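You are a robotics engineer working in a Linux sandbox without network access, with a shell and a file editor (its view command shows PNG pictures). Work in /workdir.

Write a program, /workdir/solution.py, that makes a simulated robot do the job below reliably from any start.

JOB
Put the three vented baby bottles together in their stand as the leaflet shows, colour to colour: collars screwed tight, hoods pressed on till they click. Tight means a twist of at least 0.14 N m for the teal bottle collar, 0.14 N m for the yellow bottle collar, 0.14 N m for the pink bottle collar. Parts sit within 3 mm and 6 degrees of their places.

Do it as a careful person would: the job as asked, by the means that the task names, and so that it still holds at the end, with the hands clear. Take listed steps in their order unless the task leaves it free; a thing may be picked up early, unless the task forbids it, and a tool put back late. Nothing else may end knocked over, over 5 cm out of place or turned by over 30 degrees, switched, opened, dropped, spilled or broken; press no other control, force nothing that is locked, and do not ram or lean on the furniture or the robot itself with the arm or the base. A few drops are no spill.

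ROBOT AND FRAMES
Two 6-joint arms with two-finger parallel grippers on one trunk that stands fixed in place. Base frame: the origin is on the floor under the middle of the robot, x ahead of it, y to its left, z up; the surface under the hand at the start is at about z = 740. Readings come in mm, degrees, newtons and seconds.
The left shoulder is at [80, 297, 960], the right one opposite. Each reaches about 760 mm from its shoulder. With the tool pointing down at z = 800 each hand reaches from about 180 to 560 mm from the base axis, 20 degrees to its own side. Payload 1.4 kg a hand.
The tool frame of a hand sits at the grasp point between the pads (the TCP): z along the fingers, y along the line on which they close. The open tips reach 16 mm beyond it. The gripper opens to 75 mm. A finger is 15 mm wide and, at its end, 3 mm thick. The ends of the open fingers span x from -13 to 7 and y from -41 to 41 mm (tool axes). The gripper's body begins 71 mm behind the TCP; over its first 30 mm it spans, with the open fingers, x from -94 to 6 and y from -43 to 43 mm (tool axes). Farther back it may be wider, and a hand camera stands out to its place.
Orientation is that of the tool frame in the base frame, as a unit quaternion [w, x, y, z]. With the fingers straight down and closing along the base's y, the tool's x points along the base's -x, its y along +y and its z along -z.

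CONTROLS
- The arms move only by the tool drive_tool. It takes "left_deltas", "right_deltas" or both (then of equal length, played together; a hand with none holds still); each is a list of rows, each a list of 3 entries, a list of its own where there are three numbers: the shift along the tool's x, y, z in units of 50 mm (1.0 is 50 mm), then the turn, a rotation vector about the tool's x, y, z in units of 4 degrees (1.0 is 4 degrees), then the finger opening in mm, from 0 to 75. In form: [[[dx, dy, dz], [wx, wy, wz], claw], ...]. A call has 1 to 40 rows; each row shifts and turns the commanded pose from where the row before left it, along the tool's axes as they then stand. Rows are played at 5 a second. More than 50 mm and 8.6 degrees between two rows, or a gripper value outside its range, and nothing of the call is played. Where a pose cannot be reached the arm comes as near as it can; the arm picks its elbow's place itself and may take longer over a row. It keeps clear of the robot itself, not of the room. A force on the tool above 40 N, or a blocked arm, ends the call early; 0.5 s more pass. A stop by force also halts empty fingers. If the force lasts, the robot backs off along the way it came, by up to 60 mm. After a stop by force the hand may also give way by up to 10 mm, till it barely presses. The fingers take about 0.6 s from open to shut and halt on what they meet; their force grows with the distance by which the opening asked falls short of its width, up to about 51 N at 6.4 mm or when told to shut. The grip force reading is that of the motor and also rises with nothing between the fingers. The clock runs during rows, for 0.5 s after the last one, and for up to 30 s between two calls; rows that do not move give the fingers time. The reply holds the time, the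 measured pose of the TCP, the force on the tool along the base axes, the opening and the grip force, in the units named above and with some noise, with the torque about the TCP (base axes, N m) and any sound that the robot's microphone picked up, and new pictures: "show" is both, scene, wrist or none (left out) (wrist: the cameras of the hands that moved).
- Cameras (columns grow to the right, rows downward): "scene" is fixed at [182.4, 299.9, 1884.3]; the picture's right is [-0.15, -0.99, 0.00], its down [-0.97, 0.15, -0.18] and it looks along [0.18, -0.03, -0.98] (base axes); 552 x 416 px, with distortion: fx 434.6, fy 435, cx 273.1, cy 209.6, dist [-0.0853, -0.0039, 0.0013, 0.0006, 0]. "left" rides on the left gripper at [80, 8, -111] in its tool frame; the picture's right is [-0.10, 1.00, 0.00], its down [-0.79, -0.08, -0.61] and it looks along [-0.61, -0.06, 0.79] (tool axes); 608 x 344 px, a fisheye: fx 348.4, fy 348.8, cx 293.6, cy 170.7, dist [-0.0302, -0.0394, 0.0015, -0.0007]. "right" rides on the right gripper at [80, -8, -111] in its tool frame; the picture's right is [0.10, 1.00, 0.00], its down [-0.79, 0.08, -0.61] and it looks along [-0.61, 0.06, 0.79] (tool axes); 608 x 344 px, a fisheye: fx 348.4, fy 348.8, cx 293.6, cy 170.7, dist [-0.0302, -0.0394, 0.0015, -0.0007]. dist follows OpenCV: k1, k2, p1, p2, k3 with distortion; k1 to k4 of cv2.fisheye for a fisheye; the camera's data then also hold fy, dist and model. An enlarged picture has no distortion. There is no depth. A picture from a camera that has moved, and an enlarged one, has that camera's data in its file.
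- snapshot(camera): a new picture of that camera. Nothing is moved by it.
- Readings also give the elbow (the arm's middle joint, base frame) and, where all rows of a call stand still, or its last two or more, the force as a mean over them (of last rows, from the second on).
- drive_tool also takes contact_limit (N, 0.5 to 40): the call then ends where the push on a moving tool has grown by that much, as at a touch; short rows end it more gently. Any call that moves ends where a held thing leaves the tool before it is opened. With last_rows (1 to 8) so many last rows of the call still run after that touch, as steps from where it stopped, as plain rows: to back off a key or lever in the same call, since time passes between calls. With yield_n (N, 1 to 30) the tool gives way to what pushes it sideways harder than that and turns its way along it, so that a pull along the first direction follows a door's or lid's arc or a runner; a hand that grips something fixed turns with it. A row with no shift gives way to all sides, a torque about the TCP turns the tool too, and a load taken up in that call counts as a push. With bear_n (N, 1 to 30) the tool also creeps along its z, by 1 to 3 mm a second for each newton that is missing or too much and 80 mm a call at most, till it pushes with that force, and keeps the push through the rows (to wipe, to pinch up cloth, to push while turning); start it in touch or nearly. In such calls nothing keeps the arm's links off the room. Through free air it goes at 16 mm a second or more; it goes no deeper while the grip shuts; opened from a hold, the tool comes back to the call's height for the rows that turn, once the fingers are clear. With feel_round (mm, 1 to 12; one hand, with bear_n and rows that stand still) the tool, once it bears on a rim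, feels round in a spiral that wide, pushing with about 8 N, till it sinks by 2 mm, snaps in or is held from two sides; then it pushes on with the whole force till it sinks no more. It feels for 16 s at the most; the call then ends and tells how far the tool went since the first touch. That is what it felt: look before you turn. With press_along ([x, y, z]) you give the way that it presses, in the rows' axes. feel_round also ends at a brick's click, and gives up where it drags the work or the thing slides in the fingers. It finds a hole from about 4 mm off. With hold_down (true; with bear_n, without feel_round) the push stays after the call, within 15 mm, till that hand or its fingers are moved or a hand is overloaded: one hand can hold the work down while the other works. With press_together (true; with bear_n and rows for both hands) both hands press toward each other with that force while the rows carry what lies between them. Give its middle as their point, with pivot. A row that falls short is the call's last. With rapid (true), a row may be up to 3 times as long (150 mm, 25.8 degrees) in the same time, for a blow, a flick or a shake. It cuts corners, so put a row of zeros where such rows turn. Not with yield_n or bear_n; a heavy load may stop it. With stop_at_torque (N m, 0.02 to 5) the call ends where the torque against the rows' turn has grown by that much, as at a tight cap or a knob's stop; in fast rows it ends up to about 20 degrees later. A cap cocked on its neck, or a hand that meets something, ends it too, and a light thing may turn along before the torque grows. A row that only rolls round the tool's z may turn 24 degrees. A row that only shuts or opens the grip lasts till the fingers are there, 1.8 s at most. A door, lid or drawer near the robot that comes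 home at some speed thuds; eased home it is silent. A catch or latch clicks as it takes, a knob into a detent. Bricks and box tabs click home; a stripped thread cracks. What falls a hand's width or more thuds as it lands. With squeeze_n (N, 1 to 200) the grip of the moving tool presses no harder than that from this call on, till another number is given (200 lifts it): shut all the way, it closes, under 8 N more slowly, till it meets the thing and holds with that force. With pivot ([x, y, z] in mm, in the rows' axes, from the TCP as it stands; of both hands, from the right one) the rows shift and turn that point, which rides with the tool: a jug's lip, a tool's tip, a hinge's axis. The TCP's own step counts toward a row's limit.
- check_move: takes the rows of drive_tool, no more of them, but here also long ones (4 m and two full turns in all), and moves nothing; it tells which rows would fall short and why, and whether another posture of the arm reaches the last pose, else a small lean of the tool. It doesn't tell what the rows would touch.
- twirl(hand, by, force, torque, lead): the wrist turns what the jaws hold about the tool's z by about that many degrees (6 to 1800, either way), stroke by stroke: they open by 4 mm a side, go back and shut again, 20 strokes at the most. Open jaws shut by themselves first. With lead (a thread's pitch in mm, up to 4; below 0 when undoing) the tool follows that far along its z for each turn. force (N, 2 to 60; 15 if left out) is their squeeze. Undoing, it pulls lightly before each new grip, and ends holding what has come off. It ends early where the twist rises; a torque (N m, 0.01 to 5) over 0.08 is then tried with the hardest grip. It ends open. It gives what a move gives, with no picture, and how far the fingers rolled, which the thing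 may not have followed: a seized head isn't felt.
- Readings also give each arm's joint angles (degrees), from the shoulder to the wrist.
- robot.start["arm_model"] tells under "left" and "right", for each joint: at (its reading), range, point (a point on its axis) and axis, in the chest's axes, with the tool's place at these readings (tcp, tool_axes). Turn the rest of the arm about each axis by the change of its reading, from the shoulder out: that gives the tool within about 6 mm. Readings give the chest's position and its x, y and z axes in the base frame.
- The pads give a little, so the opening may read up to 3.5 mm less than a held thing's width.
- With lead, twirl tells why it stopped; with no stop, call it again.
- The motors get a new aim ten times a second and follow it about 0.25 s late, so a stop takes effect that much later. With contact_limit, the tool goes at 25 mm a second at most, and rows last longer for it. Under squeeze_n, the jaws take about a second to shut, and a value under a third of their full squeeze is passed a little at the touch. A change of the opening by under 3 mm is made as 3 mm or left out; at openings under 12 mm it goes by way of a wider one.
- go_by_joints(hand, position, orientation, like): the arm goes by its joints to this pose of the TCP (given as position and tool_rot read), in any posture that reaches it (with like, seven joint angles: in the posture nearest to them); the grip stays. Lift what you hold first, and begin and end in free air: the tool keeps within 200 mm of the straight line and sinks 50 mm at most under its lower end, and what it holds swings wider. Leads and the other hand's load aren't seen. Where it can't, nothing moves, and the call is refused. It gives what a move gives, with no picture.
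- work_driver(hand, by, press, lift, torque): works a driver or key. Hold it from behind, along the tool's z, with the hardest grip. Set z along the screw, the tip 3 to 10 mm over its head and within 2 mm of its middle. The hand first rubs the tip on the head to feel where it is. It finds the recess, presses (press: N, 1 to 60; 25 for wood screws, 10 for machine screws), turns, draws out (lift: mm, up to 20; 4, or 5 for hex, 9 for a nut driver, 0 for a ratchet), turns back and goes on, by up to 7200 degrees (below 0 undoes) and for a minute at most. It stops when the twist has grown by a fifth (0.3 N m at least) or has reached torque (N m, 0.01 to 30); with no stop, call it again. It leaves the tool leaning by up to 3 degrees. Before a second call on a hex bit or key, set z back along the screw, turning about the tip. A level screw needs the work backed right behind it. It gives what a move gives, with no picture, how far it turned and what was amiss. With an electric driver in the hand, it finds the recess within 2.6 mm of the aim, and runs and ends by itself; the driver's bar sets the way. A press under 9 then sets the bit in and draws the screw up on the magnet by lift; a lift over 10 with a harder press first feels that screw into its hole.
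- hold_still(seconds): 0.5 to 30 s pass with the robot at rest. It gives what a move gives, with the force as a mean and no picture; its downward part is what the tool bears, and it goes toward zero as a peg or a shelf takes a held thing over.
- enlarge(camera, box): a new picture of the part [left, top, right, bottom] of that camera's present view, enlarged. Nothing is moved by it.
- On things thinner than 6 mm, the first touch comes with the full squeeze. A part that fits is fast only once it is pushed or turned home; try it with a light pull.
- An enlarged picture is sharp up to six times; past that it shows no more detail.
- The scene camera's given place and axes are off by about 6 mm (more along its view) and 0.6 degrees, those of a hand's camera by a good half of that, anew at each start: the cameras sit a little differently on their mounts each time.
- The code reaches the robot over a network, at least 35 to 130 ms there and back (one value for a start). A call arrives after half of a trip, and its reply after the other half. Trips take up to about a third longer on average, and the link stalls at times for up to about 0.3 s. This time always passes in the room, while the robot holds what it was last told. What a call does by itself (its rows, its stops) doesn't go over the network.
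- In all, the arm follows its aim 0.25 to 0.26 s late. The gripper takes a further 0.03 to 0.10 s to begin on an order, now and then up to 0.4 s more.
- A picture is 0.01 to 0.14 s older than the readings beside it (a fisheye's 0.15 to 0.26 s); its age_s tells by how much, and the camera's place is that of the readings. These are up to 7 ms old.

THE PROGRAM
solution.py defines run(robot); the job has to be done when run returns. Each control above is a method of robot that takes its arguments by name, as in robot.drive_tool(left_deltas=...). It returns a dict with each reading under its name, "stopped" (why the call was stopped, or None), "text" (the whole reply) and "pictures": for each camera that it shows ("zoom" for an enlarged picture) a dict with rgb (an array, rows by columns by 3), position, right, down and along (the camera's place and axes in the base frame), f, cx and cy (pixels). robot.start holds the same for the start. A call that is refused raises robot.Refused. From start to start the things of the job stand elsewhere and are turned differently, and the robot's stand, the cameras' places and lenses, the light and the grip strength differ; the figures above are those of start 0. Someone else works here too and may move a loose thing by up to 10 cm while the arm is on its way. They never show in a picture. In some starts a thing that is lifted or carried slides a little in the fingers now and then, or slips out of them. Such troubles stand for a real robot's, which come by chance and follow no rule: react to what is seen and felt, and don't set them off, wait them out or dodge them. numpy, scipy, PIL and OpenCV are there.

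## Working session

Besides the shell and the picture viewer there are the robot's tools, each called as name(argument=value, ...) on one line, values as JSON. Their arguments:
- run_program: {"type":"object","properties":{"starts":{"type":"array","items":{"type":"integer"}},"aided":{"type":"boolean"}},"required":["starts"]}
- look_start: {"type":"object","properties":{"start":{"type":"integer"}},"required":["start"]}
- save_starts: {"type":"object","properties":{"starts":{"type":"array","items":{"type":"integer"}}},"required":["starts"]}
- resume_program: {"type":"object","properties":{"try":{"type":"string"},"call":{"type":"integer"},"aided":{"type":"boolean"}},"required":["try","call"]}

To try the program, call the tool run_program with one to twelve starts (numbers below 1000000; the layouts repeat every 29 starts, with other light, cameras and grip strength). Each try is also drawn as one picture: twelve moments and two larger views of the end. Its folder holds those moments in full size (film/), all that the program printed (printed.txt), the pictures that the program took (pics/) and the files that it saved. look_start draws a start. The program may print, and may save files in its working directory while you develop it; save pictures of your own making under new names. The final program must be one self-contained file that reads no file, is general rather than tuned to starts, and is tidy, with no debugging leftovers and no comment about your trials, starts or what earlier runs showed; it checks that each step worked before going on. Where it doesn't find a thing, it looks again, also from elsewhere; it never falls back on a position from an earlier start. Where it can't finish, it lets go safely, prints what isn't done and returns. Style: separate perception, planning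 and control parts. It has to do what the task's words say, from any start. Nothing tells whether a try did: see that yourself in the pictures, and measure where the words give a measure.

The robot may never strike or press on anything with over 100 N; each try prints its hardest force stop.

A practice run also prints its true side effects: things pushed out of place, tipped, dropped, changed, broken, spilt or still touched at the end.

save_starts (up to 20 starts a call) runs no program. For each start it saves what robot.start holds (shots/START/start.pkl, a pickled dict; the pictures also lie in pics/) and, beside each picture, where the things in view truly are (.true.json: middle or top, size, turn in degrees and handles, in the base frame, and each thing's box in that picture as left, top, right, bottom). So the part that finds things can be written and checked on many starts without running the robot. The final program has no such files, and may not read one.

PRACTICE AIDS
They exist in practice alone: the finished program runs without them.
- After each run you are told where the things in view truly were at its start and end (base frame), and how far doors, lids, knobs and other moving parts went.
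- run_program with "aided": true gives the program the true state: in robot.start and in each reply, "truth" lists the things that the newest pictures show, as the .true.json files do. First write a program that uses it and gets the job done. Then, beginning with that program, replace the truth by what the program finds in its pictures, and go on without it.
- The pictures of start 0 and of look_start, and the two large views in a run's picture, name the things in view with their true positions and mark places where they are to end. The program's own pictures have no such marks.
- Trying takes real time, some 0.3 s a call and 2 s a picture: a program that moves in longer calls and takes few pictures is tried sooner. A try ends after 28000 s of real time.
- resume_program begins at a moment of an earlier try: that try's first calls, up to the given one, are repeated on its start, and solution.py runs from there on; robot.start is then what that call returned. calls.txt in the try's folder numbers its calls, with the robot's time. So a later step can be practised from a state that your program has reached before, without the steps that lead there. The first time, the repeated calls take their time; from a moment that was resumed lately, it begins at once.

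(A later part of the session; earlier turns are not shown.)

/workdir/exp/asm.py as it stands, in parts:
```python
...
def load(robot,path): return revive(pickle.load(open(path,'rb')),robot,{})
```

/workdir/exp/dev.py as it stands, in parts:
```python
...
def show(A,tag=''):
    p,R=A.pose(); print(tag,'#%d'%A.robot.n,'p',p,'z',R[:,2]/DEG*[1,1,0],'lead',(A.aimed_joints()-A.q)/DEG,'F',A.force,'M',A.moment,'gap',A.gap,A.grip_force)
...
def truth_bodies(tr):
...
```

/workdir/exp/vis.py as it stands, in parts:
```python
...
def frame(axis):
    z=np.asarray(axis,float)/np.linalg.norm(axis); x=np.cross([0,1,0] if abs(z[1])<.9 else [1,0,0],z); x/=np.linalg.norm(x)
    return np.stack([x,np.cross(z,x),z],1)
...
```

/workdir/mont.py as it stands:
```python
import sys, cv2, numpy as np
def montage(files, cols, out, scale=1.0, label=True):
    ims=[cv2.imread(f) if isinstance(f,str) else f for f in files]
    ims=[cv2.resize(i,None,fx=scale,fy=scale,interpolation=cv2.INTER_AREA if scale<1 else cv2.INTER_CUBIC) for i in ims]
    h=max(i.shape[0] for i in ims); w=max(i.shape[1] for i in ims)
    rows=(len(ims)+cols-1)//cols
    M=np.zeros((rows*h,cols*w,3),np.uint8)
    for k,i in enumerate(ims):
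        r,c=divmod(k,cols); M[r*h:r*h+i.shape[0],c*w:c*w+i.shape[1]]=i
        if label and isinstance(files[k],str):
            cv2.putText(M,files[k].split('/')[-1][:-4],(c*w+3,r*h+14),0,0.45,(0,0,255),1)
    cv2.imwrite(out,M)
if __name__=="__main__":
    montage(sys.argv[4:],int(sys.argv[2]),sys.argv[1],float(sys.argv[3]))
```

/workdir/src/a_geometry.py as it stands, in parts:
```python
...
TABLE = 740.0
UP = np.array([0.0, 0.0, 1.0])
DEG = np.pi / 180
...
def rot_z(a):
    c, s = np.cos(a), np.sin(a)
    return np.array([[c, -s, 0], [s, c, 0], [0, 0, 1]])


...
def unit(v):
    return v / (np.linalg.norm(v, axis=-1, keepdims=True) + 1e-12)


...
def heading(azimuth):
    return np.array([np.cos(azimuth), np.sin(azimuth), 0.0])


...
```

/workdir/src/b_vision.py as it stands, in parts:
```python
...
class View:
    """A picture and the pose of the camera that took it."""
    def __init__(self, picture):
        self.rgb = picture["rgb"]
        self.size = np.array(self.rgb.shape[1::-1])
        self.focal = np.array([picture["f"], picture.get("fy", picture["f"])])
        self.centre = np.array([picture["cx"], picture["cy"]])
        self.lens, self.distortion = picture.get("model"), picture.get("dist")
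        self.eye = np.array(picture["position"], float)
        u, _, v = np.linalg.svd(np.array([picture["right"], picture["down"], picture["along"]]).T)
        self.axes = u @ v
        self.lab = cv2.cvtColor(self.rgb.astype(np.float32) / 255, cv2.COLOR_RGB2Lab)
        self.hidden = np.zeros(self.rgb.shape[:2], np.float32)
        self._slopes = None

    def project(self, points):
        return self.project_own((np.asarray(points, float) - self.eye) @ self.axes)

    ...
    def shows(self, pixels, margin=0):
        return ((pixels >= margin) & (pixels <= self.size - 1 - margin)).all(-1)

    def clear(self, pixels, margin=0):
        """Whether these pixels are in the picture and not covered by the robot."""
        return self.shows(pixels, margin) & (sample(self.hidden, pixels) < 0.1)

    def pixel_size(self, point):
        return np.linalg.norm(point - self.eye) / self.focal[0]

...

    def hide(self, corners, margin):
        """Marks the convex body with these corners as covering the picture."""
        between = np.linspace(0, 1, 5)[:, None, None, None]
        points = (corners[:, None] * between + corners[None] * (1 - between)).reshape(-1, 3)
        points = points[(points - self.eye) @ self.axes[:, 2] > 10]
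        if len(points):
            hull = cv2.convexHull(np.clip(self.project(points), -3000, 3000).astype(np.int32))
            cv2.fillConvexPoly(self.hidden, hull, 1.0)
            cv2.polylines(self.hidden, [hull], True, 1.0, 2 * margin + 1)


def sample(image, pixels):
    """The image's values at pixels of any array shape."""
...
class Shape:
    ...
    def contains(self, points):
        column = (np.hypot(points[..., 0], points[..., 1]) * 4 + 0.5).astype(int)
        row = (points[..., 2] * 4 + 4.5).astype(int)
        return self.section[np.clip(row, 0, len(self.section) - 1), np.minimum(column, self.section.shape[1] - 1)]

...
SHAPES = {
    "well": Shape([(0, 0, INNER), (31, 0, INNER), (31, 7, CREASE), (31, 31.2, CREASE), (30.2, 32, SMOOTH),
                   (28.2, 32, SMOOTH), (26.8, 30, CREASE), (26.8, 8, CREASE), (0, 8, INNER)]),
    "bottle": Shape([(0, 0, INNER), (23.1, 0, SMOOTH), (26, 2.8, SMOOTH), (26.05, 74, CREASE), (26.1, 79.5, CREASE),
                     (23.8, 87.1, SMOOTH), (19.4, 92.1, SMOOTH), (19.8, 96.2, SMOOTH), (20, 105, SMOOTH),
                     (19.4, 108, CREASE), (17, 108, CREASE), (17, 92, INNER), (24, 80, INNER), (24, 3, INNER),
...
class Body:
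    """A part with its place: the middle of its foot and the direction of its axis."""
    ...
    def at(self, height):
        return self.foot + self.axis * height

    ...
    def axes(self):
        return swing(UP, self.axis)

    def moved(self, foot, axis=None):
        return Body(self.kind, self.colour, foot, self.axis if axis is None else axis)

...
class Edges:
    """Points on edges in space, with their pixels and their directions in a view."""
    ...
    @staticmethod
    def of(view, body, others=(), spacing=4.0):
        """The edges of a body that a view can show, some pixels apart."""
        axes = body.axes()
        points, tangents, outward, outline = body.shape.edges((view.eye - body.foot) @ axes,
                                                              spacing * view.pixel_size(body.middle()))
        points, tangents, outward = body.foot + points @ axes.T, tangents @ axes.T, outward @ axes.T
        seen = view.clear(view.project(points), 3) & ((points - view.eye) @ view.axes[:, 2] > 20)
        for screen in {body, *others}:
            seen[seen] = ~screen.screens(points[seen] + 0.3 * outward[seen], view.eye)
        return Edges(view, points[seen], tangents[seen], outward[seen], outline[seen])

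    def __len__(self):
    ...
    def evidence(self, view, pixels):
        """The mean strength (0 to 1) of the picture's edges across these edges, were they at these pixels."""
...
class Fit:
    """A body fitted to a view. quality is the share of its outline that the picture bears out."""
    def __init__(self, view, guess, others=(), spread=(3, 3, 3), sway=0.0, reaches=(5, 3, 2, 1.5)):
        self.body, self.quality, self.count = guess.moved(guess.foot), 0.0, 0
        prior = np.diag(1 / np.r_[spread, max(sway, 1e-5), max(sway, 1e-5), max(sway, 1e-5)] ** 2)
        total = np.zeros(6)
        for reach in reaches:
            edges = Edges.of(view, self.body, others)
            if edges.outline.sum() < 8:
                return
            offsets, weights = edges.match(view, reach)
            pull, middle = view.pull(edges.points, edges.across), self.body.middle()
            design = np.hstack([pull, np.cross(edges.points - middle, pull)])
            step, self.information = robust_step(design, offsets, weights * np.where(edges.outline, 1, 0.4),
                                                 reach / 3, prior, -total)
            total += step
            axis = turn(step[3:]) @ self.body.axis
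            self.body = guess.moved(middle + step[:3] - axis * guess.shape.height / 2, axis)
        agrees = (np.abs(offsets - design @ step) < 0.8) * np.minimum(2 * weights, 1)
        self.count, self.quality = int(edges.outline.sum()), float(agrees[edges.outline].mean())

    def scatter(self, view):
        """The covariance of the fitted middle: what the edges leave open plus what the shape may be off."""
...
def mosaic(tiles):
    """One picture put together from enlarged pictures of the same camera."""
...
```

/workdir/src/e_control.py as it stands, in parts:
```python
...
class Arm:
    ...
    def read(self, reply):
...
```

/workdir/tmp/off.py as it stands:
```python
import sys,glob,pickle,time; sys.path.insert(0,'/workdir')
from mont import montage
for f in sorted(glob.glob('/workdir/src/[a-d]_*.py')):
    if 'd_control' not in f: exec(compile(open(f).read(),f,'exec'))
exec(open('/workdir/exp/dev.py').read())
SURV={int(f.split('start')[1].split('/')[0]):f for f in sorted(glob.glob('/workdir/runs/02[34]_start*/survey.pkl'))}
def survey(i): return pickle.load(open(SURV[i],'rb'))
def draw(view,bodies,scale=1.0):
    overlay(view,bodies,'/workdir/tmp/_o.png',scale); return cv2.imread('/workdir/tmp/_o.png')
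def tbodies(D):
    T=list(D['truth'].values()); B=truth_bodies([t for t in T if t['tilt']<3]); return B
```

View /workdir/tmp/m.png

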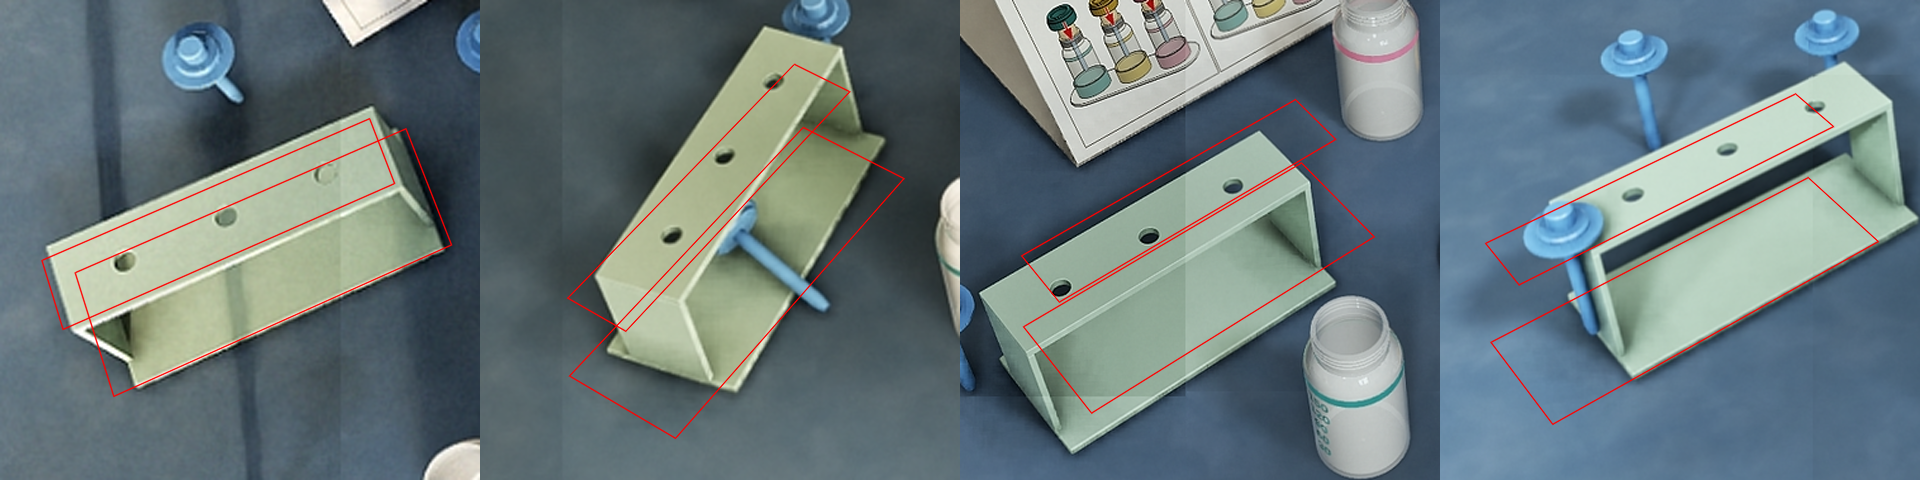

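```bash
cd /workdir && cat > tmp/t4.py <<'EOF'
exec(open('/workdir/tmp/off.py').read())
from scipy.optimize import least_squares
P=pickle.load(open('/workdir/tmp/poses.pkl','rb')); obs=[]
C={10:(1,(580,430,780),[(765,27,1,-1,0),(838,45,-1,-1,0),(682,300,-1,1,0),(597,275,1,1,0),(884,138,-1,-1,1),(740,390,-1,1,1),(608,350,1,1,1)]),
17:(2,(610,410,780),[(1257,132,1,-1,0),(1310,180,-1,-1,0),(1030,350,-1,1,0),(980,290,1,1,0),(1335,283,-1,-1,1),(1073,452,-1,1,1),(1002,360,1,1,1)]),
11:(3,(520,520,780),[(1845,63,1,-1,0),(1892,100,-1,-1,0),(1600,252,-1,1,0),(1918,215,-1,-1,1),(1635,378,-1,1,1)]),
6:(0,(520,425,780),[(372,107,1,-1,0),(402,185,-1,-1,0),(85,328,-1,1,0),(47,248,1,1,0),(444,250,-1,-1,1),(137,387,-1,1,1)])}
V={}
for n,(i,(k,c,pts)) in enumerate(C.items()):
    D=survey(i); v=View(mosaic(D['scene'])); v.eye,v.axes,_=P[i][0]; V[i]=v; u=v.project(np.array(c,float)).astype(int); r=int(140/v.pixel_size(np.array(c,float))); s=480/(2*r+1)
    for x,y,a,b,t in pts: obs.append((n,v,(np.array([x-480*k,y])+.5)/s-.5+u-r,a,b,t))
def res(x):
    o=[]
    for n,v,u,a,b,t in obs:
        L,W,h=(x[0],x[1],x[2]) if t==0 else (x[3],x[4],3); p=x[5+3*n:8+3*n]; o+=list(v.project(rot_z(p[2])@[a*W/2,b*L/2,h]+[p[0],p[1],740])-u)
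    return o
f=least_squares(res,np.r_[180,40,82,196,76,np.ravel([(c[0],c[1],0) for _,c,_ in C.values()])]); print(f.x,np.std(f.fun))
# leaflet from ortho corners (px in montage, 2.5 mm): foot left, foot right, top left, top right
for i,off,pts in ((5,(0,360),[(193,528),(363,519),(121,396),(344,383)]),(6,(620,360),[(826,511),(992,485),(799,371),None]),(0,(0,0),[(135,141),(303,123),(101,9),None])):
    e=P[i][0][0]; W=[None if p is None else np.array([1000-(p[1]-off[1])*2.5,850-(p[0]-off[0])*2.5,740]) for p in pts]; d=unit(W[0]-W[1]); n=np.array([d[1],-d[0],0])
    ray=W[2]-e; t=((W[0]-e)@d)/(ray@d); p=e+ray*t; print(i,'width',np.linalg.norm(W[0]-W[1]),'top-left back',(p-W[0])@n,'h',p[2]-740)
EOF
python3 tmp/t4.py
```

```text
[177.36  49.45  82.82 178.89  78.42 585.65 404.13   0.14 603.36 443.9   -0.13 520.46 482.57   0.01 519.35 418.83   0.  ] 1.0719365553156393
5 width 425.5951714951663 top-left back 154.146607013836 h 251.45467777717045
6 width 420.05951959216446 top-left back 131.65996918435008 h 282.24170154283104
0 width 422.4038352098617 top-left back 149.4556048683748 h 261.3275957629355
```

```bash
cd /workdir && cat > src/c_finding.py <<'EOF'


# ======================================================================================
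# Perception, part 2: finding things by their colour and confirming them by their edges.
# ======================================================================================

COLOURS = ("teal", "yellow", "pink")
HUES = {"teal": (180, 16, 0.2), "pink": (13, 22, 0.18), "yellow": (-72, 18, 0.24), "green": (-147, 22, 0.08)}
MATERIALS = {"bottle": "white", "vent": "blue", "teat": "yellow"}
OTHER_TILTS = {"well": (), "bottle": (90, 180), "vent": (78, 180), "teat": (108,), "collar": (180, 90), "hood": (92, 180)}
RACK_HEIGHT = 82.0
HANGING = RACK_HEIGHT - 66.5


def ramp(values, low, high):
    return np.clip((values - low) / (high - low), 0, 1).astype(np.float32)


class Palette:
    """How well each pixel of a view matches each material, with the blue table as the white balance."""

    def __init__(self, view):
        logs = np.log(cv2.GaussianBlur(view.rgb.astype(np.float32), (0, 0), 0.7) + 8)
        chroma, light = logs[..., 0] - logs[..., 1] + 1j * (logs[..., 2] - logs[..., 1]), logs.max(2)
        table = (np.abs(chroma - (-0.2 + 0.13j)) < 0.16) & (light > 3.7)
        if table.mean() > 0.02:
            chroma = chroma - np.median(chroma.real[table]) - 1j * np.median(chroma.imag[table]) + (-0.2 + 0.13j)
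        light = light - (np.median(light[table]) if table.mean() > 0.02 else 4.6)
        self.chroma = chroma - (0.02 - 0.07j)
        depth, lit = np.abs(self.chroma), ramp(light, -1.5, -1.1)
        self.maps = {name: self.near_hue(hue, width) * ramp(depth, 0.7 * least, 1.3 * least) * lit
                     for name, (hue, width, least) in HUES.items()}
        bluish = self.near_hue(140, 14) * lit
        self.maps["blue"] = bluish * ramp(depth + 0.15 * np.clip(light, -0.4, 0.7), 0.39, 0.47)
        self.maps["table"] = bluish * ramp(depth, 0.1, 0.18) * (1 - self.maps["blue"])
        self.maps["white"] = ramp(-depth, -0.22, -0.14) * ramp(light, -0.1, 0.25)
        self.maps["green"] *= ramp(-depth, -0.45, -0.35) * ramp(light, -0.4, -0.1)
        self.maps["paper"] = ramp(self.chroma.real, -0.1, -0.04) * ramp(light, -0.1, 0.25)

    def near_hue(self, hue, width):
        return ramp(-np.abs(np.angle(self.chroma * np.exp(-1j * hue * DEG))), -(width + 8) * DEG, -width * DEG)


def material(body):
    return MATERIALS.get(body.kind, body.colour)


def resting(kind, colour, xy, tilt=0.0, yaw=0.0):
    """A part at rest on the table with its middle over xy and its axis tilted toward the yaw."""
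    shape, axis = SHAPES[kind], UP * np.cos(tilt) + heading(yaw) * np.sin(tilt)
    foot = np.r_[xy - axis[:2] * shape.height / 2, TABLE - (shape.corners @ [-np.sin(tilt), np.cos(tilt)]).min()]
    return Body(kind, colour, foot, axis)


def colour_share(view, body, others, name):
    """The share of a body's outline just inside which the view shows this material, or None if too little shows."""
    edges = Edges.of(view, body, others)
    inside = (edges.pixels - edges.across * max(1.5, 2 / view.pixel_size(body.middle())))[edges.outline]
    return float(sample(view.palette().maps[name], inside).mean()) if len(inside) >= 10 else None


def band_colour(view, bottle, others):
    """The colour of the band round a bottle's shoulder, where the view shows it plainly."""
    out = np.array([heading(a) for a in np.arange(0, 360, 8) * DEG]) @ bottle.axes().T
    band, wall = bottle.at(76.8) + 26.3 * out, bottle.at(68) + 26.3 * out
    plain = view.clear(view.project(band)) & (np.linalg.norm(view.project(band) - view.project(wall), axis=1) > 3)
    plain &= (unit(view.eye - band) * out).sum(1) > 0.25
    for screen in others:
        plain[plain] = ~screen.screens(band[plain], view.eye)
    if plain.sum() >= 5:
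        chroma = view.palette().chroma
        tints = np.array([sample(np.dstack([chroma.real, chroma.imag]).astype(np.float32), view.project(points[plain]))
                          for points in (band, wall)])
        tint = np.median(tints[0] - tints[1], axis=0) @ [1, 1j]
        for colour in COLOURS:
            if abs(tint) > 0.12 and abs(np.angle(tint * np.exp(-1j * HUES[colour][0] * DEG))) < 28 * DEG:
                return colour
    return None


class Slab:
    """A flat rectangle, given by its middle and its two half sides."""

    def __init__(self, middle, first, second):
        self.frame = np.array([middle, first, second], float)

    def placed(self, xy, yaw):
        middle, first, second = self.frame @ rot_z(yaw).T
        return Slab(middle + [*xy, TABLE], first, second)

    def points(self, spacing):
        a, b = (np.linspace(-1, 1, int(2 * np.linalg.norm(side) / spacing) + 2) for side in self.frame[1:])
        return np.array([(1, *pair) for pair in itertools.product(a, b)]) @ self.frame

    def coordinates(self, points):
        middle, first, second = self.frame
        return (points - middle) @ np.linalg.inv([first, second, unit(np.cross(first, second))])

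    def screens(self, points, eye):
        near, far = self.coordinates(points), self.coordinates(eye)
        crossing = near + (far - near) * near[:, 2:] / (near[:, 2:] - far[2] + 1e-9)
        return (near[:, 2] * far[2] < 0) & (np.abs(crossing[:, :2]) < 1).all(1)


RACK = [Slab((0, 0, RACK_HEIGHT), (25, 0, 0), (0, 89, 0)), Slab((0, 0, 3), (39, 0, 0), (0, 90, 0)),
        Slab((0, 88, 42), (25, 0, 0), (0, 0, 40)), Slab((0, -88, 42), (25, 0, 0), (0, 0, 40))]
LEAFLET = [Slab((72, 0, 130), (72, 0, 130), (0, 210, 0)), Slab((75, 0, 2), (75, 0, 0), (0, 210, 0))]


class Plan:
    """Views redrawn as seen from above, in layers at different heights over the table."""

    CELL = 3.0
    LOW, HIGH = np.array([150.0, -600.0]), np.array([840.0, 800.0])

    def __init__(self, views, around=None, reach=None):
        self.views, self.layers = views, {}
        self.corner, end = (self.LOW, self.HIGH) if around is None else (around[:2] - reach, around[:2] + reach)
        self.cells = np.stack(np.meshgrid(*(np.arange(a, b, self.CELL) for a, b in zip(self.corner, end)),
                                          indexing="ij"), -1)

    def layer(self, height, name=None):
        """In how many views each cell shows this material, or without a name shows at all."""
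        if height not in self.layers:
            points = np.dstack([self.cells, np.full(self.cells.shape[:2], TABLE + height)])
            pixels = [view.project(points) for view in self.views]
            self.layers[height] = [(view, p, view.clear(p) & ((points - view.eye) @ view.axes[:, 2] > 20))
                                   for view, p in zip(self.views, pixels)]
        if (height, name) not in self.layers:
            self.layers[height, name] = sum(shown * (np.float32(1) if name is None else sample(view.palette().maps[name], p))
                                            for view, p, shown in self.layers[height])
        return self.layers[height, name]

    def grid(self, radius):
        steps = np.arange(-int(radius / self.CELL), int(radius / self.CELL) + 1) * self.CELL
        return np.stack(np.meshgrid(steps, steps, indexing="ij"), -1)

    def overlap(self, height, name, stencil):
        return cv2.filter2D(self.layer(height, name), -1, stencil.astype(np.float32), borderType=cv2.BORDER_CONSTANT)

    def likeness(self, body):
        """How much each cell looks as if this body, given with its middle over the origin, stood there."""
        grid = self.grid(np.hypot(body.shape.radius, np.hypot(*body.axis[:2]) * body.shape.height / 2) + 10)
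        merit, shown, cells = 0, 0, 1e-9
        for height in range(8, 108, 10):
            inside = body.shape.contains((np.dstack([grid, np.full(grid.shape[:2], TABLE + height)]) - body.foot)
                                         @ body.axes()).astype(np.uint8)
            if inside.any():
                halo = cv2.dilate(inside, np.ones((7, 7))) - cv2.dilate(inside, np.ones((3, 3)))
                merit += self.overlap(height, material(body), inside - 0.6 * halo * (inside.sum() / halo.sum()))
                shown += self.overlap(height, None, inside)
                cells += inside.sum()
        return merit / np.maximum(shown, 0.7 * cells)

    def fixture(self, patches):
        """The best place and yaw for patches (height, material, x, y, half depth, half width), and its merit."""
        grid, best = self.grid(max(abs(patch[3]) + patch[5] for patch in patches) + 20), (0, None, None)
        for yaw in np.arange(-40, 40.1, 2.5) * DEG:
            own = grid @ rot_z(yaw)[:2, :2]
            stencils = [(height, name, (np.abs(own - (x, y)) < half).all(-1)) for height, name, x, y, *half in patches]
            merit = sum(self.overlap(height, name, stencil) / (self.overlap(height, None, stencil) + 0.2 * stencil.sum())
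                        for height, name, stencil in stencils) / len(stencils)
            best = max(best, (merit.max(), self.cells.reshape(-1, 2)[merit.argmax()], yaw), key=lambda found: found[0])
        return best


def find_fixtures(views):
    """The slabs of the drying rack and of the leaflet on its easel."""
    plan = Plan(views)
    rack = plan.fixture([(RACK_HEIGHT, "green", 0, 0, 25, 89), (3, "green", 0, 0, 39, 90)])
    leaflet = plan.fixture([(0, "paper", 6, 0, 6, 210), (0, "table", -7, 0, 7, 210)]
                           + [(0, name, 6, side * y, 6, 12) for name, y in (("paper", 196), ("table", 226)) for side in (-1, 1)])
    return [[slab.placed(*found[1:]) for slab in slabs] if found[0] > 0.4 else []
            for slabs, found in ((RACK, rack), (LEAFLET, leaflet))]


def confirm(view, guess, others):
    """Fits a guessed part to the view; returns it with its merit, which is zero unless edges and colour agree."""
    edges = Edges.of(view, guess, others)
    if edges.outline.sum() < 14:
        return 0, guess
    steps = np.arange(-6, 6.1, min(1.5, 1.5 * view.pixel_size(guess.foot)))
    shifts = np.array(list(itertools.product(steps, steps, [0])))
    moves = view.project(guess.middle() + shifts) - view.project(guess.middle())
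    guess = guess.moved(guess.foot + shifts[edges.evidence(view, edges.pixels + moves[:, None]).argmax()])
    fit = Fit(view, guess, others, (4, 4, 0.5), 0 if abs(guess.axis[2]) > 0.99 else 4 * DEG)
    share = colour_share(view, fit.body, others, material(guess)) or 0
    return (fit.quality * (1 + share) / 2 if fit.quality > 0.62 and share > 0.5 and fit.count >= 14 else 0), fit.body


def clash(a, b):
    """Whether two parts would take up the same room."""
    spans = [np.array([body.at(h) for h in np.linspace(0.2, 0.8, 4) * body.shape.height]) for body in (a, b)]
    return np.linalg.norm((spans[0][:, None] - spans[1])[..., :2], axis=2).min() < 0.7 * max(a.shape.radius, b.shape.radius) + 6


def find_parts(plan, wanted, known, slabs, toppled=False):
    """Parts of the wanted kinds and colours that a view shows besides the known ones, the plainest first."""
    view, found = plan.views[0], []
    for kind, colour in wanted:
        models = [resting(kind, colour, (0, 0))]
        if kind == "vent":
            models.append(models[0].moved(models[0].foot + HANGING * UP))
        if toppled:
            models += [resting(kind, colour, (0, 0), tilt * DEG, yaw * DEG) for tilt in OTHER_TILTS[kind]
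                       for yaw in (range(0, 360, 15) if tilt < 180 else [0])]
        guesses = []
        for model in models:
            merit = plan.likeness(model)
            peaks = (merit == cv2.dilate(merit, np.ones((7, 7)))) & (merit > 0.25)
            guesses += [(m, model.moved(model.foot + [*xy, 0])) for m, xy in zip(merit[peaks], plan.cells[peaks])]
        guesses = [guess for _, guess in sorted(guesses, key=lambda pair: -pair[0])
                   if not any(clash(guess, body) for body in known) and has_support(guess, slabs)]
        found += [confirm(view, guess, known + slabs) for guess in guesses[:24 if toppled else 8]]
    parts = []
    for merit, body in sorted(found, key=lambda pair: -pair[0]):
        if merit > 0 and not any(clash(body, other) or same_image(view, body, other) for other in parts + known):
            parts.append(body)
    return parts


def same_image(view, a, b):
    """Whether two vents are one and the same head, seen at different heights."""
    return a.kind == b.kind == "vent" and np.linalg.norm(view.project(a.at(75)) - view.project(b.at(75))) < 10 / view.pixel_size(a.foot)


def has_support(body, slabs):
    """Whether a vent that is off the table has the rack's top under its head."""
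    if body.kind != "vent" or body.axis[2] < 0.9 or body.foot[2] < TABLE + 8:
        return True
    return any(np.linalg.norm(slab.points(8) - body.at(67), axis=1).min() < 14 for slab in slabs[:1])
EOF
python3 - <<'EOF'
s=open('/workdir/src/b_vision.py').read()
s=s.replace("        self._slopes = None\n","        self._slopes = self._palette = None\n")
s=s.replace('''    def hide(self''','''    def palette(self):
        self._palette = self._palette or Palette(self)
        return self._palette

    def hide(self''')
open('/workdir/src/b_vision.py','w').write(s)
EOF
cat > tmp/t5.py <<'EOF'
exec(open('/workdir/tmp/off.py').read())
P=pickle.load(open('/workdir/tmp/poses.pkl','rb')); ims=[]
WANT=[(k,c) for k in ('well','collar','hood') for c in COLOURS]+[(k,None) for k in MATERIALS]
for i in sorted(SURV):
    D=survey(i); T=truth_bodies(list(D['truth'].values())); V=[]
    for k,pic in enumerate([mosaic(D['scene'])]+[w['pic'] for w in D['wrist']]):
        v=View(pic); v.eye,v.axes,h=P[i][k]; V.append(v)
        if h is not None: v.hidden=h.astype(np.float32)
    t0=time.time(); rack,leaf=find_fixtures(V); print('start',i,'fix %.1fs'%(time.time()-t0),rack and rack[0].frame[0],leaf and leaf[1].frame[0],end=' | ')
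    seen={id(b):0 for b in T}
    for k,v in enumerate(V):
        t0=time.time(); F=find_parts(Plan([v]),WANT,[],rack+leaf); bad=[]
        for b in F:
            t=min(T,key=lambda t:np.linalg.norm(t.middle()-b.middle())); c=band_colour(v,b,F) if b.kind=='bottle' else b.colour
            if np.linalg.norm(t.middle()-b.middle())<5 and t.kind==b.kind and c in(None,t.colour): seen[id(t)]+=1; bad+=['?'] if b.kind=='bottle' and c is None else []
            else: bad.append((b,c,b.middle().round(),round(np.linalg.norm(t.middle()-b.middle()))))
        print(len(F),*bad,end=', ')
        if k==0:
            im=draw(v,F)
            for s in rack+leaf: cv2.polylines(im,[v.project(np.array([(1,1,1),(1,1,-1),(1,-1,-1),(1,-1,1)])@s.frame).astype(np.int32)],True,(0,255,255),1)
            ims.append(cv2.resize(im,(660,440),interpolation=cv2.INTER_AREA))
    print('%.1fs'%(time.time()-t0),'rare',[(b,seen[id(b)]) for b in T if seen[id(b)]<2])
montage(ims,3,'/workdir/tmp/m.png')
EOF
python3 tmp/t5.py
```

```text
start 0 fix 3.2s [552. 567. 822.] [746.36 312.79 742.  ] | 17 ? ? ?, 6, 12, 10, 12 (pink hood, 'pink', array([450., 327., 762.]), 7), 14, 12 (teal hood, 'teal', array([590., 286., 763.]), 6) (teal collar, 'teal', array([623., 327., 750.]), 49), 6, 13, 12 (teal hood, 'teal', array([587., 284., 763.]), 9) (teal collar, 'teal', array([619., 323., 750.]), 44), 1.2s rare [(yellow hood, 1)]
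start 2 fix 3.2s [609. 483. 822.] [515.93 152.73 742.  ] | 11 ? ? ?, 4, 8, 5 (yellow well, 'yellow', array([464., -36., 756.]), 8), 7, 6, 7, 7 ?, 10 (yellow hood, 'yellow', array([ 206., -274.,  762.]), 134), 7, 1.1s rare [(teal well, 0), (yellow well, 0), (pink well, 0), (teal bottle, 1), (teat, 0), (yellow collar, 0)]
start 3 fix 3.1s [564. 468. 822.] [437.71 180.54 742.  ] | 14 ? ? ?, 5, 7, 5, 6, 6, 8, 5, 9 ? (bottle, None, array([410., 601., 794.]), 21), 6 (yellow collar, 'yellow', array([ 626., -219.,  750.]), 35), 1.0s rare [(teal well, 0), (yellow well, 0), (pink well, 1), (teat, 0)]
start 5 fix 3.4s [504. 423. 822.] [479.36 267.79 742.  ] | 14 (vent, None, array([504., 538., 783.]), 20), 4, 8 (teat, None, array([ 610., -100.,  760.]), 6), 6 (teat, None, array([ 525., -209.,  760.]), 7) (teat, None, array([ 659., -204.,  760.]), 13), 7 ?, 8 (teat, None, array([609., -99., 760.]), 7) (teat, None, array([ 525., -209.,  760.]), 8), 11 (teal collar, 'teal', array([827., 262., 750.]), 208) (yellow well, 'yellow', array([583., -96., 756.]), 33), 10, 9, 10 (yellow well, 'yellow', array([585., -96., 756.]), 31), 1.0s rare [(yellow well, 0), (pink well, 0), (teal bottle, 0), (vent, 0)]
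start 6 fix 3.0s [] [371.71 149.46 742.  ] | 13 ? ?, 3, 4, 2, 6, 2, 9, 10 (yellow collar, 'yellow', array([497.,  63., 750.]), 39), 6, 10 (teat, None, array([ 742., -181.,  760.]), 6) (yellow well, 'yellow', array([ 620., -134.,  756.]), 28), 0.9s rare [(teal well, 0), (yellow well, 0), (vent, 1), (pink bottle, 0), (vent, 1)]
start 10 fix 3.0s [588. 402. 822.] [812.53  31.45 742.  ] | 11, 6, 7 (teat, None, array([ 312., -342.,  760.]), 7), 7, 11 (pink hood, 'pink', array([508.,   1., 763.]), 26), 10, 15 ?, 10, 9 (yellow hood, 'yellow', array([ 203., -325.,  762.]), 113), 14 ? (vent, None, array([602., 288., 783.]), 6), 1.3s rare [(vent, 0)]
start 11 fix 3.0s [519. 480. 822.] [836.93  41.73 742.  ] | 6 (vent, None, array([533., 574., 784.]), 24) (pink collar, 'pink', array([ 820., -198.,  750.]), 212), 6, 12, 12 (pink well, 'pink', array([ 347., -204.,  756.]), 28), 10 (pink collar, 'pink', array([599.,  12., 750.]), 8) (yellow collar, 'yellow', array([591.,  92., 750.]), 8) (vent, None, array([510., 584., 799.]), 8), 11 (yellow well, 'yellow', array([186., 788., 756.]), 387), 11, 9, 7, 10, 1.2s rare [(vent, 0)]
start 14 fix 3.0s [513. 420. 822.] [729. 132. 742.] | 17 ?, 8, 10, 11 (teat, None, array([ 502., -223.,  760.]), 5) (vent, None, array([549., 374., 784.]), 35), 10, 13 (vent, None, array([546., 370., 783.]), 32), 12 (pink collar, 'pink', array([ 534., -150.,  750.]), 12), 9, 13 ? (pink collar, 'pink', array([ 533., -149.,  750.]), 12) (pink hood, 'pink', array([435.,  73., 763.]), 9) (bottle, 'teal', array([633., 510., 794.]), 31) (yellow well, 'yellow', array([ 153., -309.,  756.]), 108), 12, 1.2s rare [(teal bottle, 1), (vent, 1), (pink bottle, 1)]
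start 17 fix 3.1s [600. 444. 822.] [435.53 235.37 742.  ] | 7, 4, 6, 9 (teal well, 'teal', array([ 529., -137.,  756.]), 29), 5, 4, 12 (teal collar, 'teal', array([500., 284., 750.]), 22) (yellow hood, 'yellow', array([456., 106., 762.]), 37), 9 (teal collar, 'teal', array([501., 284., 750.]), 23), 10 (yellow collar, 'yellow', array([210., 475., 750.]), 241), 13 ? (pink hood, 'pink', array([327., 271., 763.]), 10) (yellow hood, 'yellow', array([455., 105., 762.]), 38), 1.2s rare [(teal well, 0), (yellow well, 1), (yellow hood, 0)]
```

```bash
cd /workdir && cat > tmp/t6.py <<'EOF'
exec(open('/workdir/tmp/off.py').read())
P=pickle.load(open('/workdir/tmp/poses.pkl','rb')); ims=[]
def pal(v):
    m=v.palette().maps; im=np.zeros(v.rgb.shape)
    for k,c in dict(teal=(200,200,0),yellow=(0,220,255),pink=(180,80,255),blue=(255,90,0),white=(255,255,255),green=(0,170,0),table=(70,30,30)).items(): im+=m[k][...,None]*c
    return np.clip(im,0,255).astype(np.uint8)
for i,k in eval(sys.argv[1]):
    D=survey(i); v=View(([mosaic(D['scene'])]+[w['pic'] for w in D['wrist']])[k]); ims+=[cv2.resize(x,(490,320),interpolation=cv2.INTER_AREA) for x in (v.rgb[...,::-1],pal(v))]
montage(ims,4,'/workdir/tmp/m.png')
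EOF
python3 tmp/t6.py "[(2,0),(2,2),(6,0),(6,3),(5,0),(17,4)]"
```

```text
(no output)
```

View /workdir/tmp/m.png

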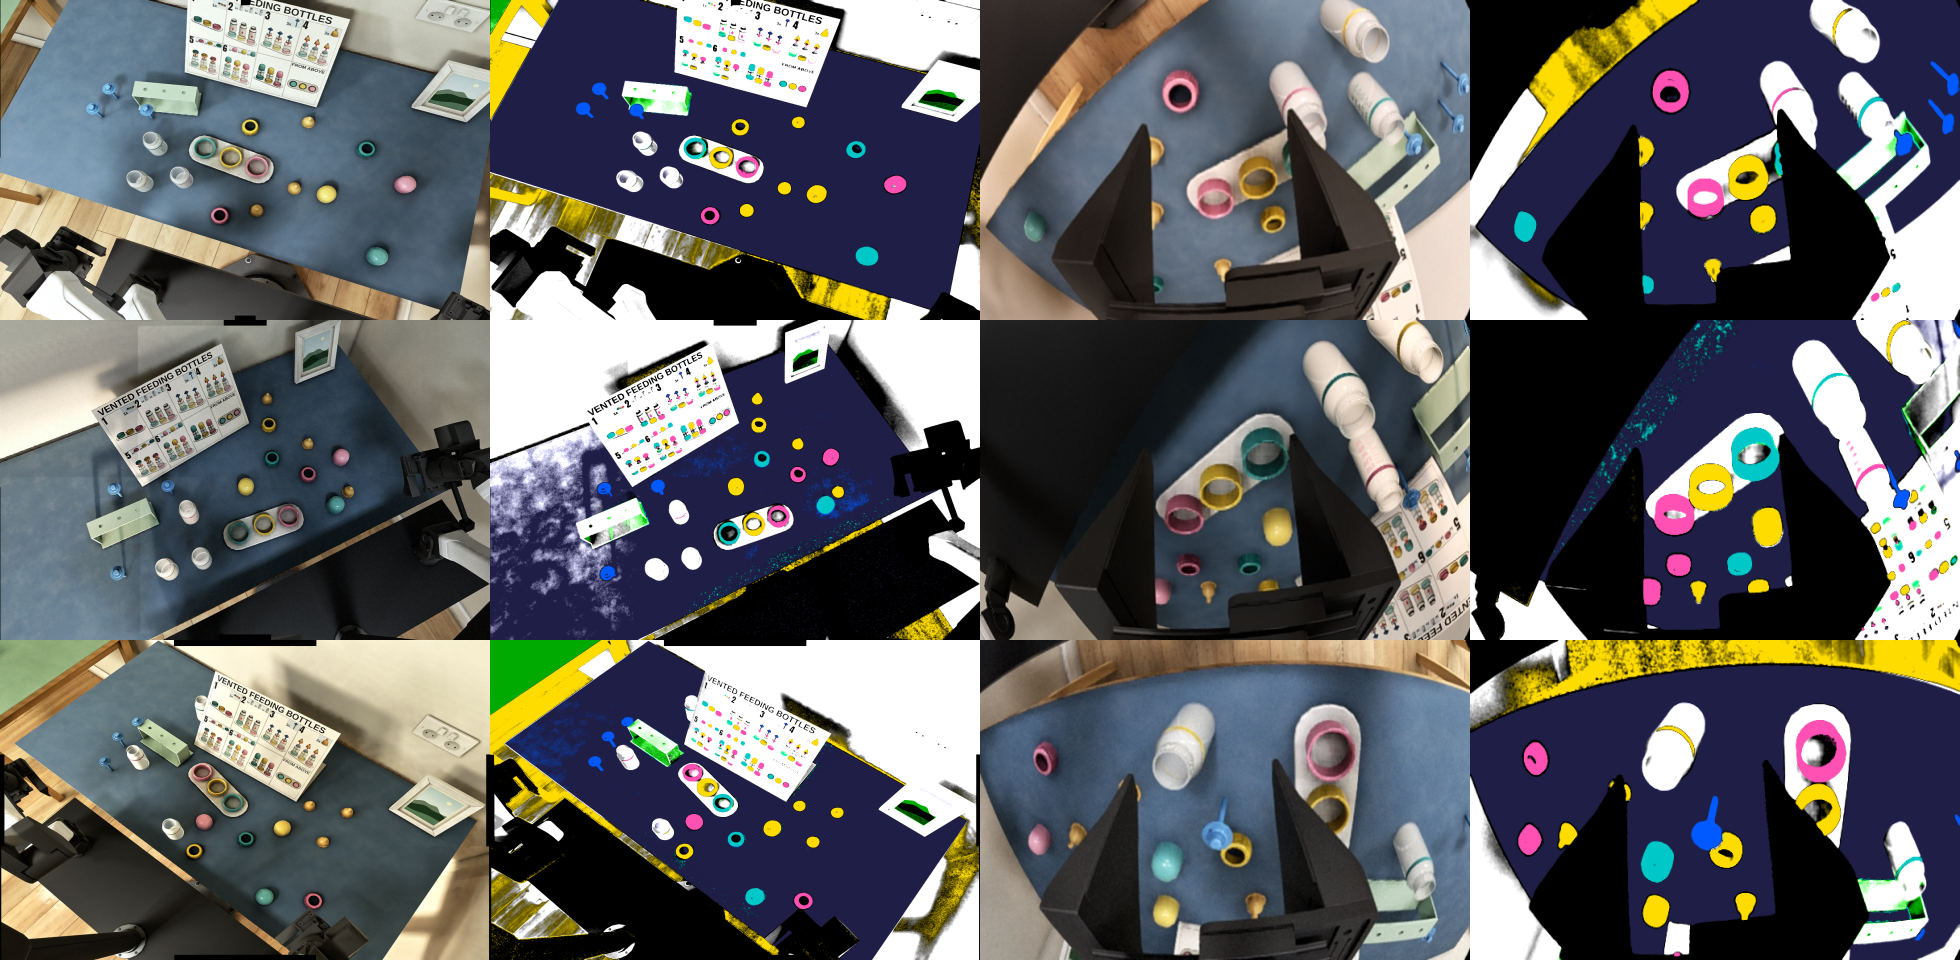

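```bash
cd /workdir && python3 - <<'EOF'
s=open('/workdir/src/c_finding.py').read()
s=s.replace(''', "yellow": (-72, 18, 0.24), "green": (-147, 22, 0.08)}''',''', "yellow": (-72, 18, 0.24)}''')
s=s.replace('''        self.maps["white"] = ramp(-depth, -0.22, -0.14) * ramp(light, -0.1, 0.25)
        self.maps["green"] *= ramp(-depth, -0.45, -0.35) * ramp(light, -0.4, -0.1)
''','''        greenish = ramp((self.chroma * np.exp(130j * DEG)).real, 0.045, 0.085)
        self.maps["green"] = greenish * ramp(-depth, -0.3, -0.22) * ramp(light, -0.4, -0.1)
        self.maps["white"] = (1 - greenish) * ramp(-depth, -0.22, -0.14) * ramp(light, -0.1, 0.25)
''')
s=s.replace('''            merit = sum(self.overlap(height, name, stencil) / (self.overlap(height, None, stencil) + 0.2 * stencil.sum())
                        for height, name, stencil in stencils) / len(stencils)
''','''            shares = [self.overlap(height, name, stencil) / (self.overlap(height, None, stencil) + 0.2 * stencil.sum())
                      for height, name, stencil in stencils]
            merit = shares[0] * shares[1] * (1 + sum(shares[2:])) / (len(shares) - 1)
''')
s=s.replace('''[(0, "paper", 6, 0, 6, 210), (0, "table", -7, 0, 7, 210)]
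                           + [(0, name, 6, side * y, 6, 12) for name, y in (("paper", 196), ("table", 226)) for side in (-1, 1)])''','''[(0, "paper", 14, 0, 14, 205), (0, "table", -10, 0, 10, 205)]
                           + [(0, name, 8, side * y, 8, 15) for name, y in (("paper", 195), ("table", 228)) for side in (-1, 1)])''')
s=s.replace("if found[0] > 0.4 else","if found[0] > 0.15 else")
a=s.index("def colour_share"); b=s.index("def band_colour")
s=s[:a]+'''def inner_pixels(view, body, others):
    """Pixels just inside the part of a body's outline that the view can show."""
    edges = Edges.of(view, body, others)
    return (edges.pixels - edges.across * max(1.5, 2 / view.pixel_size(body.middle())))[edges.outline]


def colour_share(view, body, others, image):
    """How much of a body is marked in an image of one material, or None if too little of the body shows."""
    pixels = inner_pixels(view, body, others)
    return float(sample(image, pixels).mean()) if len(pixels) >= 12 else None


def blot_out(view, body, image):
    rings = np.array([heading(a) for a in np.arange(0, 360, 20) * DEG]) @ body.axes().T
    circles = [view.project(body.at(h) + (r + 1) * rings) for r, h in body.shape.corners]
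    if (body.middle() - view.eye) @ view.axes[:, 2] > 40:
        for pair in zip(circles, circles[1:]):
            cv2.fillConvexPoly(image, cv2.convexHull(np.vstack(pair).round().astype(np.int32)), 0)


'''+s[b:]
s=s.replace('''        self.views, self.layers = views, {}
''','''        self.views, self.layers = views, {}
        self.maps = [{name: image.copy() for name, image in view.palette().maps.items()} for view in views]
''')
s=s.replace('''            self.layers[height] = [(view, p, view.clear(p) & ((points - view.eye) @ view.axes[:, 2] > 20))
                                   for view, p in zip(self.views, pixels)]''','''            self.layers[height] = [(p, view.clear(p) & ((points - view.eye) @ view.axes[:, 2] > 20))
                                   for view, p in zip(self.views, pixels)]''')
s=s.replace('''sum(shown * (np.float32(1) if name is None else sample(view.palette().maps[name], p))
                                            for view, p, shown in self.layers[height])''','''sum(shown * (np.float32(1) if name is None else sample(maps[name], p))
                                            for maps, (p, shown) in zip(self.maps, self.layers[height]))''')
a=s.index("def confirm"); b=s.index("def has_support")
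s=s[:a]+'''def confirm(view, guess, others):
    """Fits a guessed part to the view; returns how well its whole outline is borne out, and the part."""
    edges = Edges.of(view, guess, others)
    if edges.outline.sum() < 14:
        return 0, guess
    steps = np.arange(-6, 6.1, min(1.5, 1.5 * view.pixel_size(guess.foot)))
    shifts = np.array(list(itertools.product(steps, steps, [0])))
    moves = view.project(guess.middle() + shifts) - view.project(guess.middle())
    guess = guess.moved(guess.foot + shifts[edges.evidence(view, edges.pixels + moves[:, None]).argmax()])
    fit = Fit(view, guess, others, (4, 4, 0.5), 0 if guess.stands() else 5 * DEG)
    return fit.quality * min(1, 0.25 + fit.shown), fit.body


def clash(a, b):
    """Whether two parts would take up the same room."""
    spans = [np.array([body.at(h) for h in np.linspace(0.2, 0.8, 4) * body.shape.height]) for body in (a, b)]
    nearest = np.linalg.norm((spans[0][:, None] - spans[1])[..., :2], axis=2).min()
    return nearest < 0.7 * max(a.shape.radius, b.shape.radius) + 6


def find_parts(plan, wanted, known, slabs, toppled=False):
    """Parts of the wanted kinds and colours that a view shows besides the known ones, with their merits."""
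    view, maps, found = plan.views[0], plan.maps[0], []
    for body in known:
        blot_out(view, body, maps[material(body)])
    for kind, colour in wanted:
        models = [resting(kind, colour, (0, 0))]
        if kind == "vent":
            models.append(models[0].moved(models[0].foot + HANGING * UP))
        if toppled:
            models += [resting(kind, colour, (0, 0), tilt * DEG, yaw * DEG) for tilt in OTHER_TILTS[kind]
                       for yaw in (range(0, 360, 15) if tilt < 180 else [0])]
        guesses = []
        for model in models:
            merit = plan.likeness(model)
            peaks = (merit == cv2.dilate(merit, np.ones((7, 7)))) & (merit > 0.25)
            guesses += [(m, model.moved(model.foot + [*xy, 0])) for m, xy in zip(merit[peaks], plan.cells[peaks])]
        guesses = (guess for _, guess in sorted(guesses, key=lambda pair: -pair[0])
                   if has_support(guess, slabs) and not any(clash(guess, body) for body in known))
        found += [confirm(view, guess, known + slabs) for guess in itertools.islice(guesses, 24 if toppled else 8)]
    parts = {}
    for merit, body in sorted(found, key=lambda pair: -pair[0] - 0.2 * hangs(pair[1])):
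        if merit > 0.62 and not any(clash(body, other) for other in (*parts, *known)):
            if (colour_share(view, body, [*parts, *known, *slabs], maps[material(body)]) or 0) > 0.55:
                parts[body] = merit
                blot_out(view, body, maps[material(body)])
    return parts


def hangs(body):
    return body.kind == "vent" and body.axis[2] > 0.9 and body.foot[2] > TABLE + 8


def has_support(body, slabs):
    """Whether a part is on the table, or else has the rack's top under its head."""
    return not hangs(body) or any(np.linalg.norm(slab.points(8) - body.at(67), axis=1).min() < 15 for slab in slabs[:1])
'''
open('/workdir/src/c_finding.py','w').write(s)
s=open('/workdir/src/b_vision.py').read()
s=s.replace('''    def moved(self''','''    def stands(self):
        return self.axis[2] > 0.995 and not hangs(self)

    def moved(self''')
s=s.replace('''        return Edges(view, points[seen], tangents[seen], outward[seen], outline[seen])
''','''        return Edges(view, points[seen], tangents[seen], outward[seen], outline[seen])
''')
s=s.replace('''        self.body, self.quality, self.count = guess.moved(guess.foot), 0.0, 0
''','''        self.body, self.quality, self.count, self.shown = guess.moved(guess.foot), 0.0, 0, 0.0
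''')
s=s.replace('''        self.count, self.quality = int(edges.outline.sum()), float(agrees[edges.outline].mean())
''','''        self.count, self.quality = int(edges.outline.sum()), float(agrees[edges.outline].mean())
        self.shown = self.count / Edges.of(view, self.body, unscreened=True).outline.sum()
''')
s=s.replace("def of(view, body, others=(), spacing=4.0):","def of(view, body, others=(), spacing=4.0, unscreened=False):")
s=s.replace("seen = view.clear(view.project(points), 3) & ((points - view.eye) @ view.axes[:, 2] > 20)","seen = unscreened | view.clear(view.project(points), 3) & ((points - view.eye) @ view.axes[:, 2] > 20)")
open('/workdir/src/b_vision.py','w').write(s)
EOF
python3 tmp/t5.py
```

```text
start 0 fix 3.2s [546. 564. 822.] [743.36 312.79 742.  ] | 17 ? ? ?, 6, 12, 9, 12, 13, 11 (teal hood, 'teal', array([590., 286., 763.]), 6), 6, 12, 11 (teal hood, 'teal', array([587., 284., 763.]), 9), 1.1s rare [(yellow hood, 1)]
start 2 fix 3.0s [606. 483. 822.] [801. 270. 742.] | 17 ? ? ?, 7, 10, 10, 7, 11, 9, 9, 11, 9, 1.2s rare [(teat, 1)]
start 3 fix 3.0s [564. 465. 822.] [797.71 216.54 742.  ] | 18 ? ? ?, 10, 12 (teal collar, 'teal', array([589.,  22., 750.]), 12), 8, 5, 13, 12, 7, 11 ?, 10, 1.2s rare []
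start 5 fix 3.1s [507. 426. 822.] [665.93  90.27 742.  ] | 15, 8, 10, 9 (teat, None, array([ 525., -209.,  760.]), 7) (teat, None, array([ 659., -204.,  760.]), 13), 8 ?, 10 (teat, None, array([ 525., -209.,  760.]), 8) (teat, None, array([608., -99., 760.]), 8), 10, 11, 11, 11, 1.2s rare [(teal bottle, 1), (vent, 1), (teat, 0)]
start 6 fix 3.0s [519. 420. 822.] [371.71 146.46 742.  ] | 13 ? ?, 3, 4, 2, 4, 2, 8, 8, 4, 8 (teat, None, array([ 742., -181.,  760.]), 6), 0.9s rare [(teal well, 0), (yellow well, 0), (pink well, 1), (vent, 1), (pink bottle, 0), (vent, 1)]
start 10 fix 3.0s [588. 402. 822.] [779.36  44.21 742.  ] | 11 (vent, None, array([597., 303., 799.]), 22), 5, 7 (teat, None, array([ 312., -342.,  760.]), 7), 7, 9, 10, 14, 10, 9, 14 ? (vent, None, array([602., 288., 783.]), 6), 1.3s rare [(vent, 1), (vent, 0)]
start 11 fix 2.9s [516. 480. 822.] [764.71  45.54 742.  ] | 5, 4, 11, 11, 8, 10, 11, 9, 6, 10, 1.2s rare [(vent, 0)]
start 14 fix 3.0s [510. 420. 822.] [726. 132. 742.] | 17 ?, 6, 8, 10 (teat, None, array([ 502., -223.,  760.]), 5), 7, 12, 11, 9, 9 ?, 12, 1.2s rare [(teal bottle, 0), (pink bottle, 1)]
start 17 fix 3.2s [600. 444. 822.] [779.71 185.46 742.  ] | 15, 7, 9, 12, 9, 11, 12, 10 (teal well, 'teal', array([488., 274., 756.]), 5), 11, 13 ?, 1.2s rare [(vent, 1)]
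```

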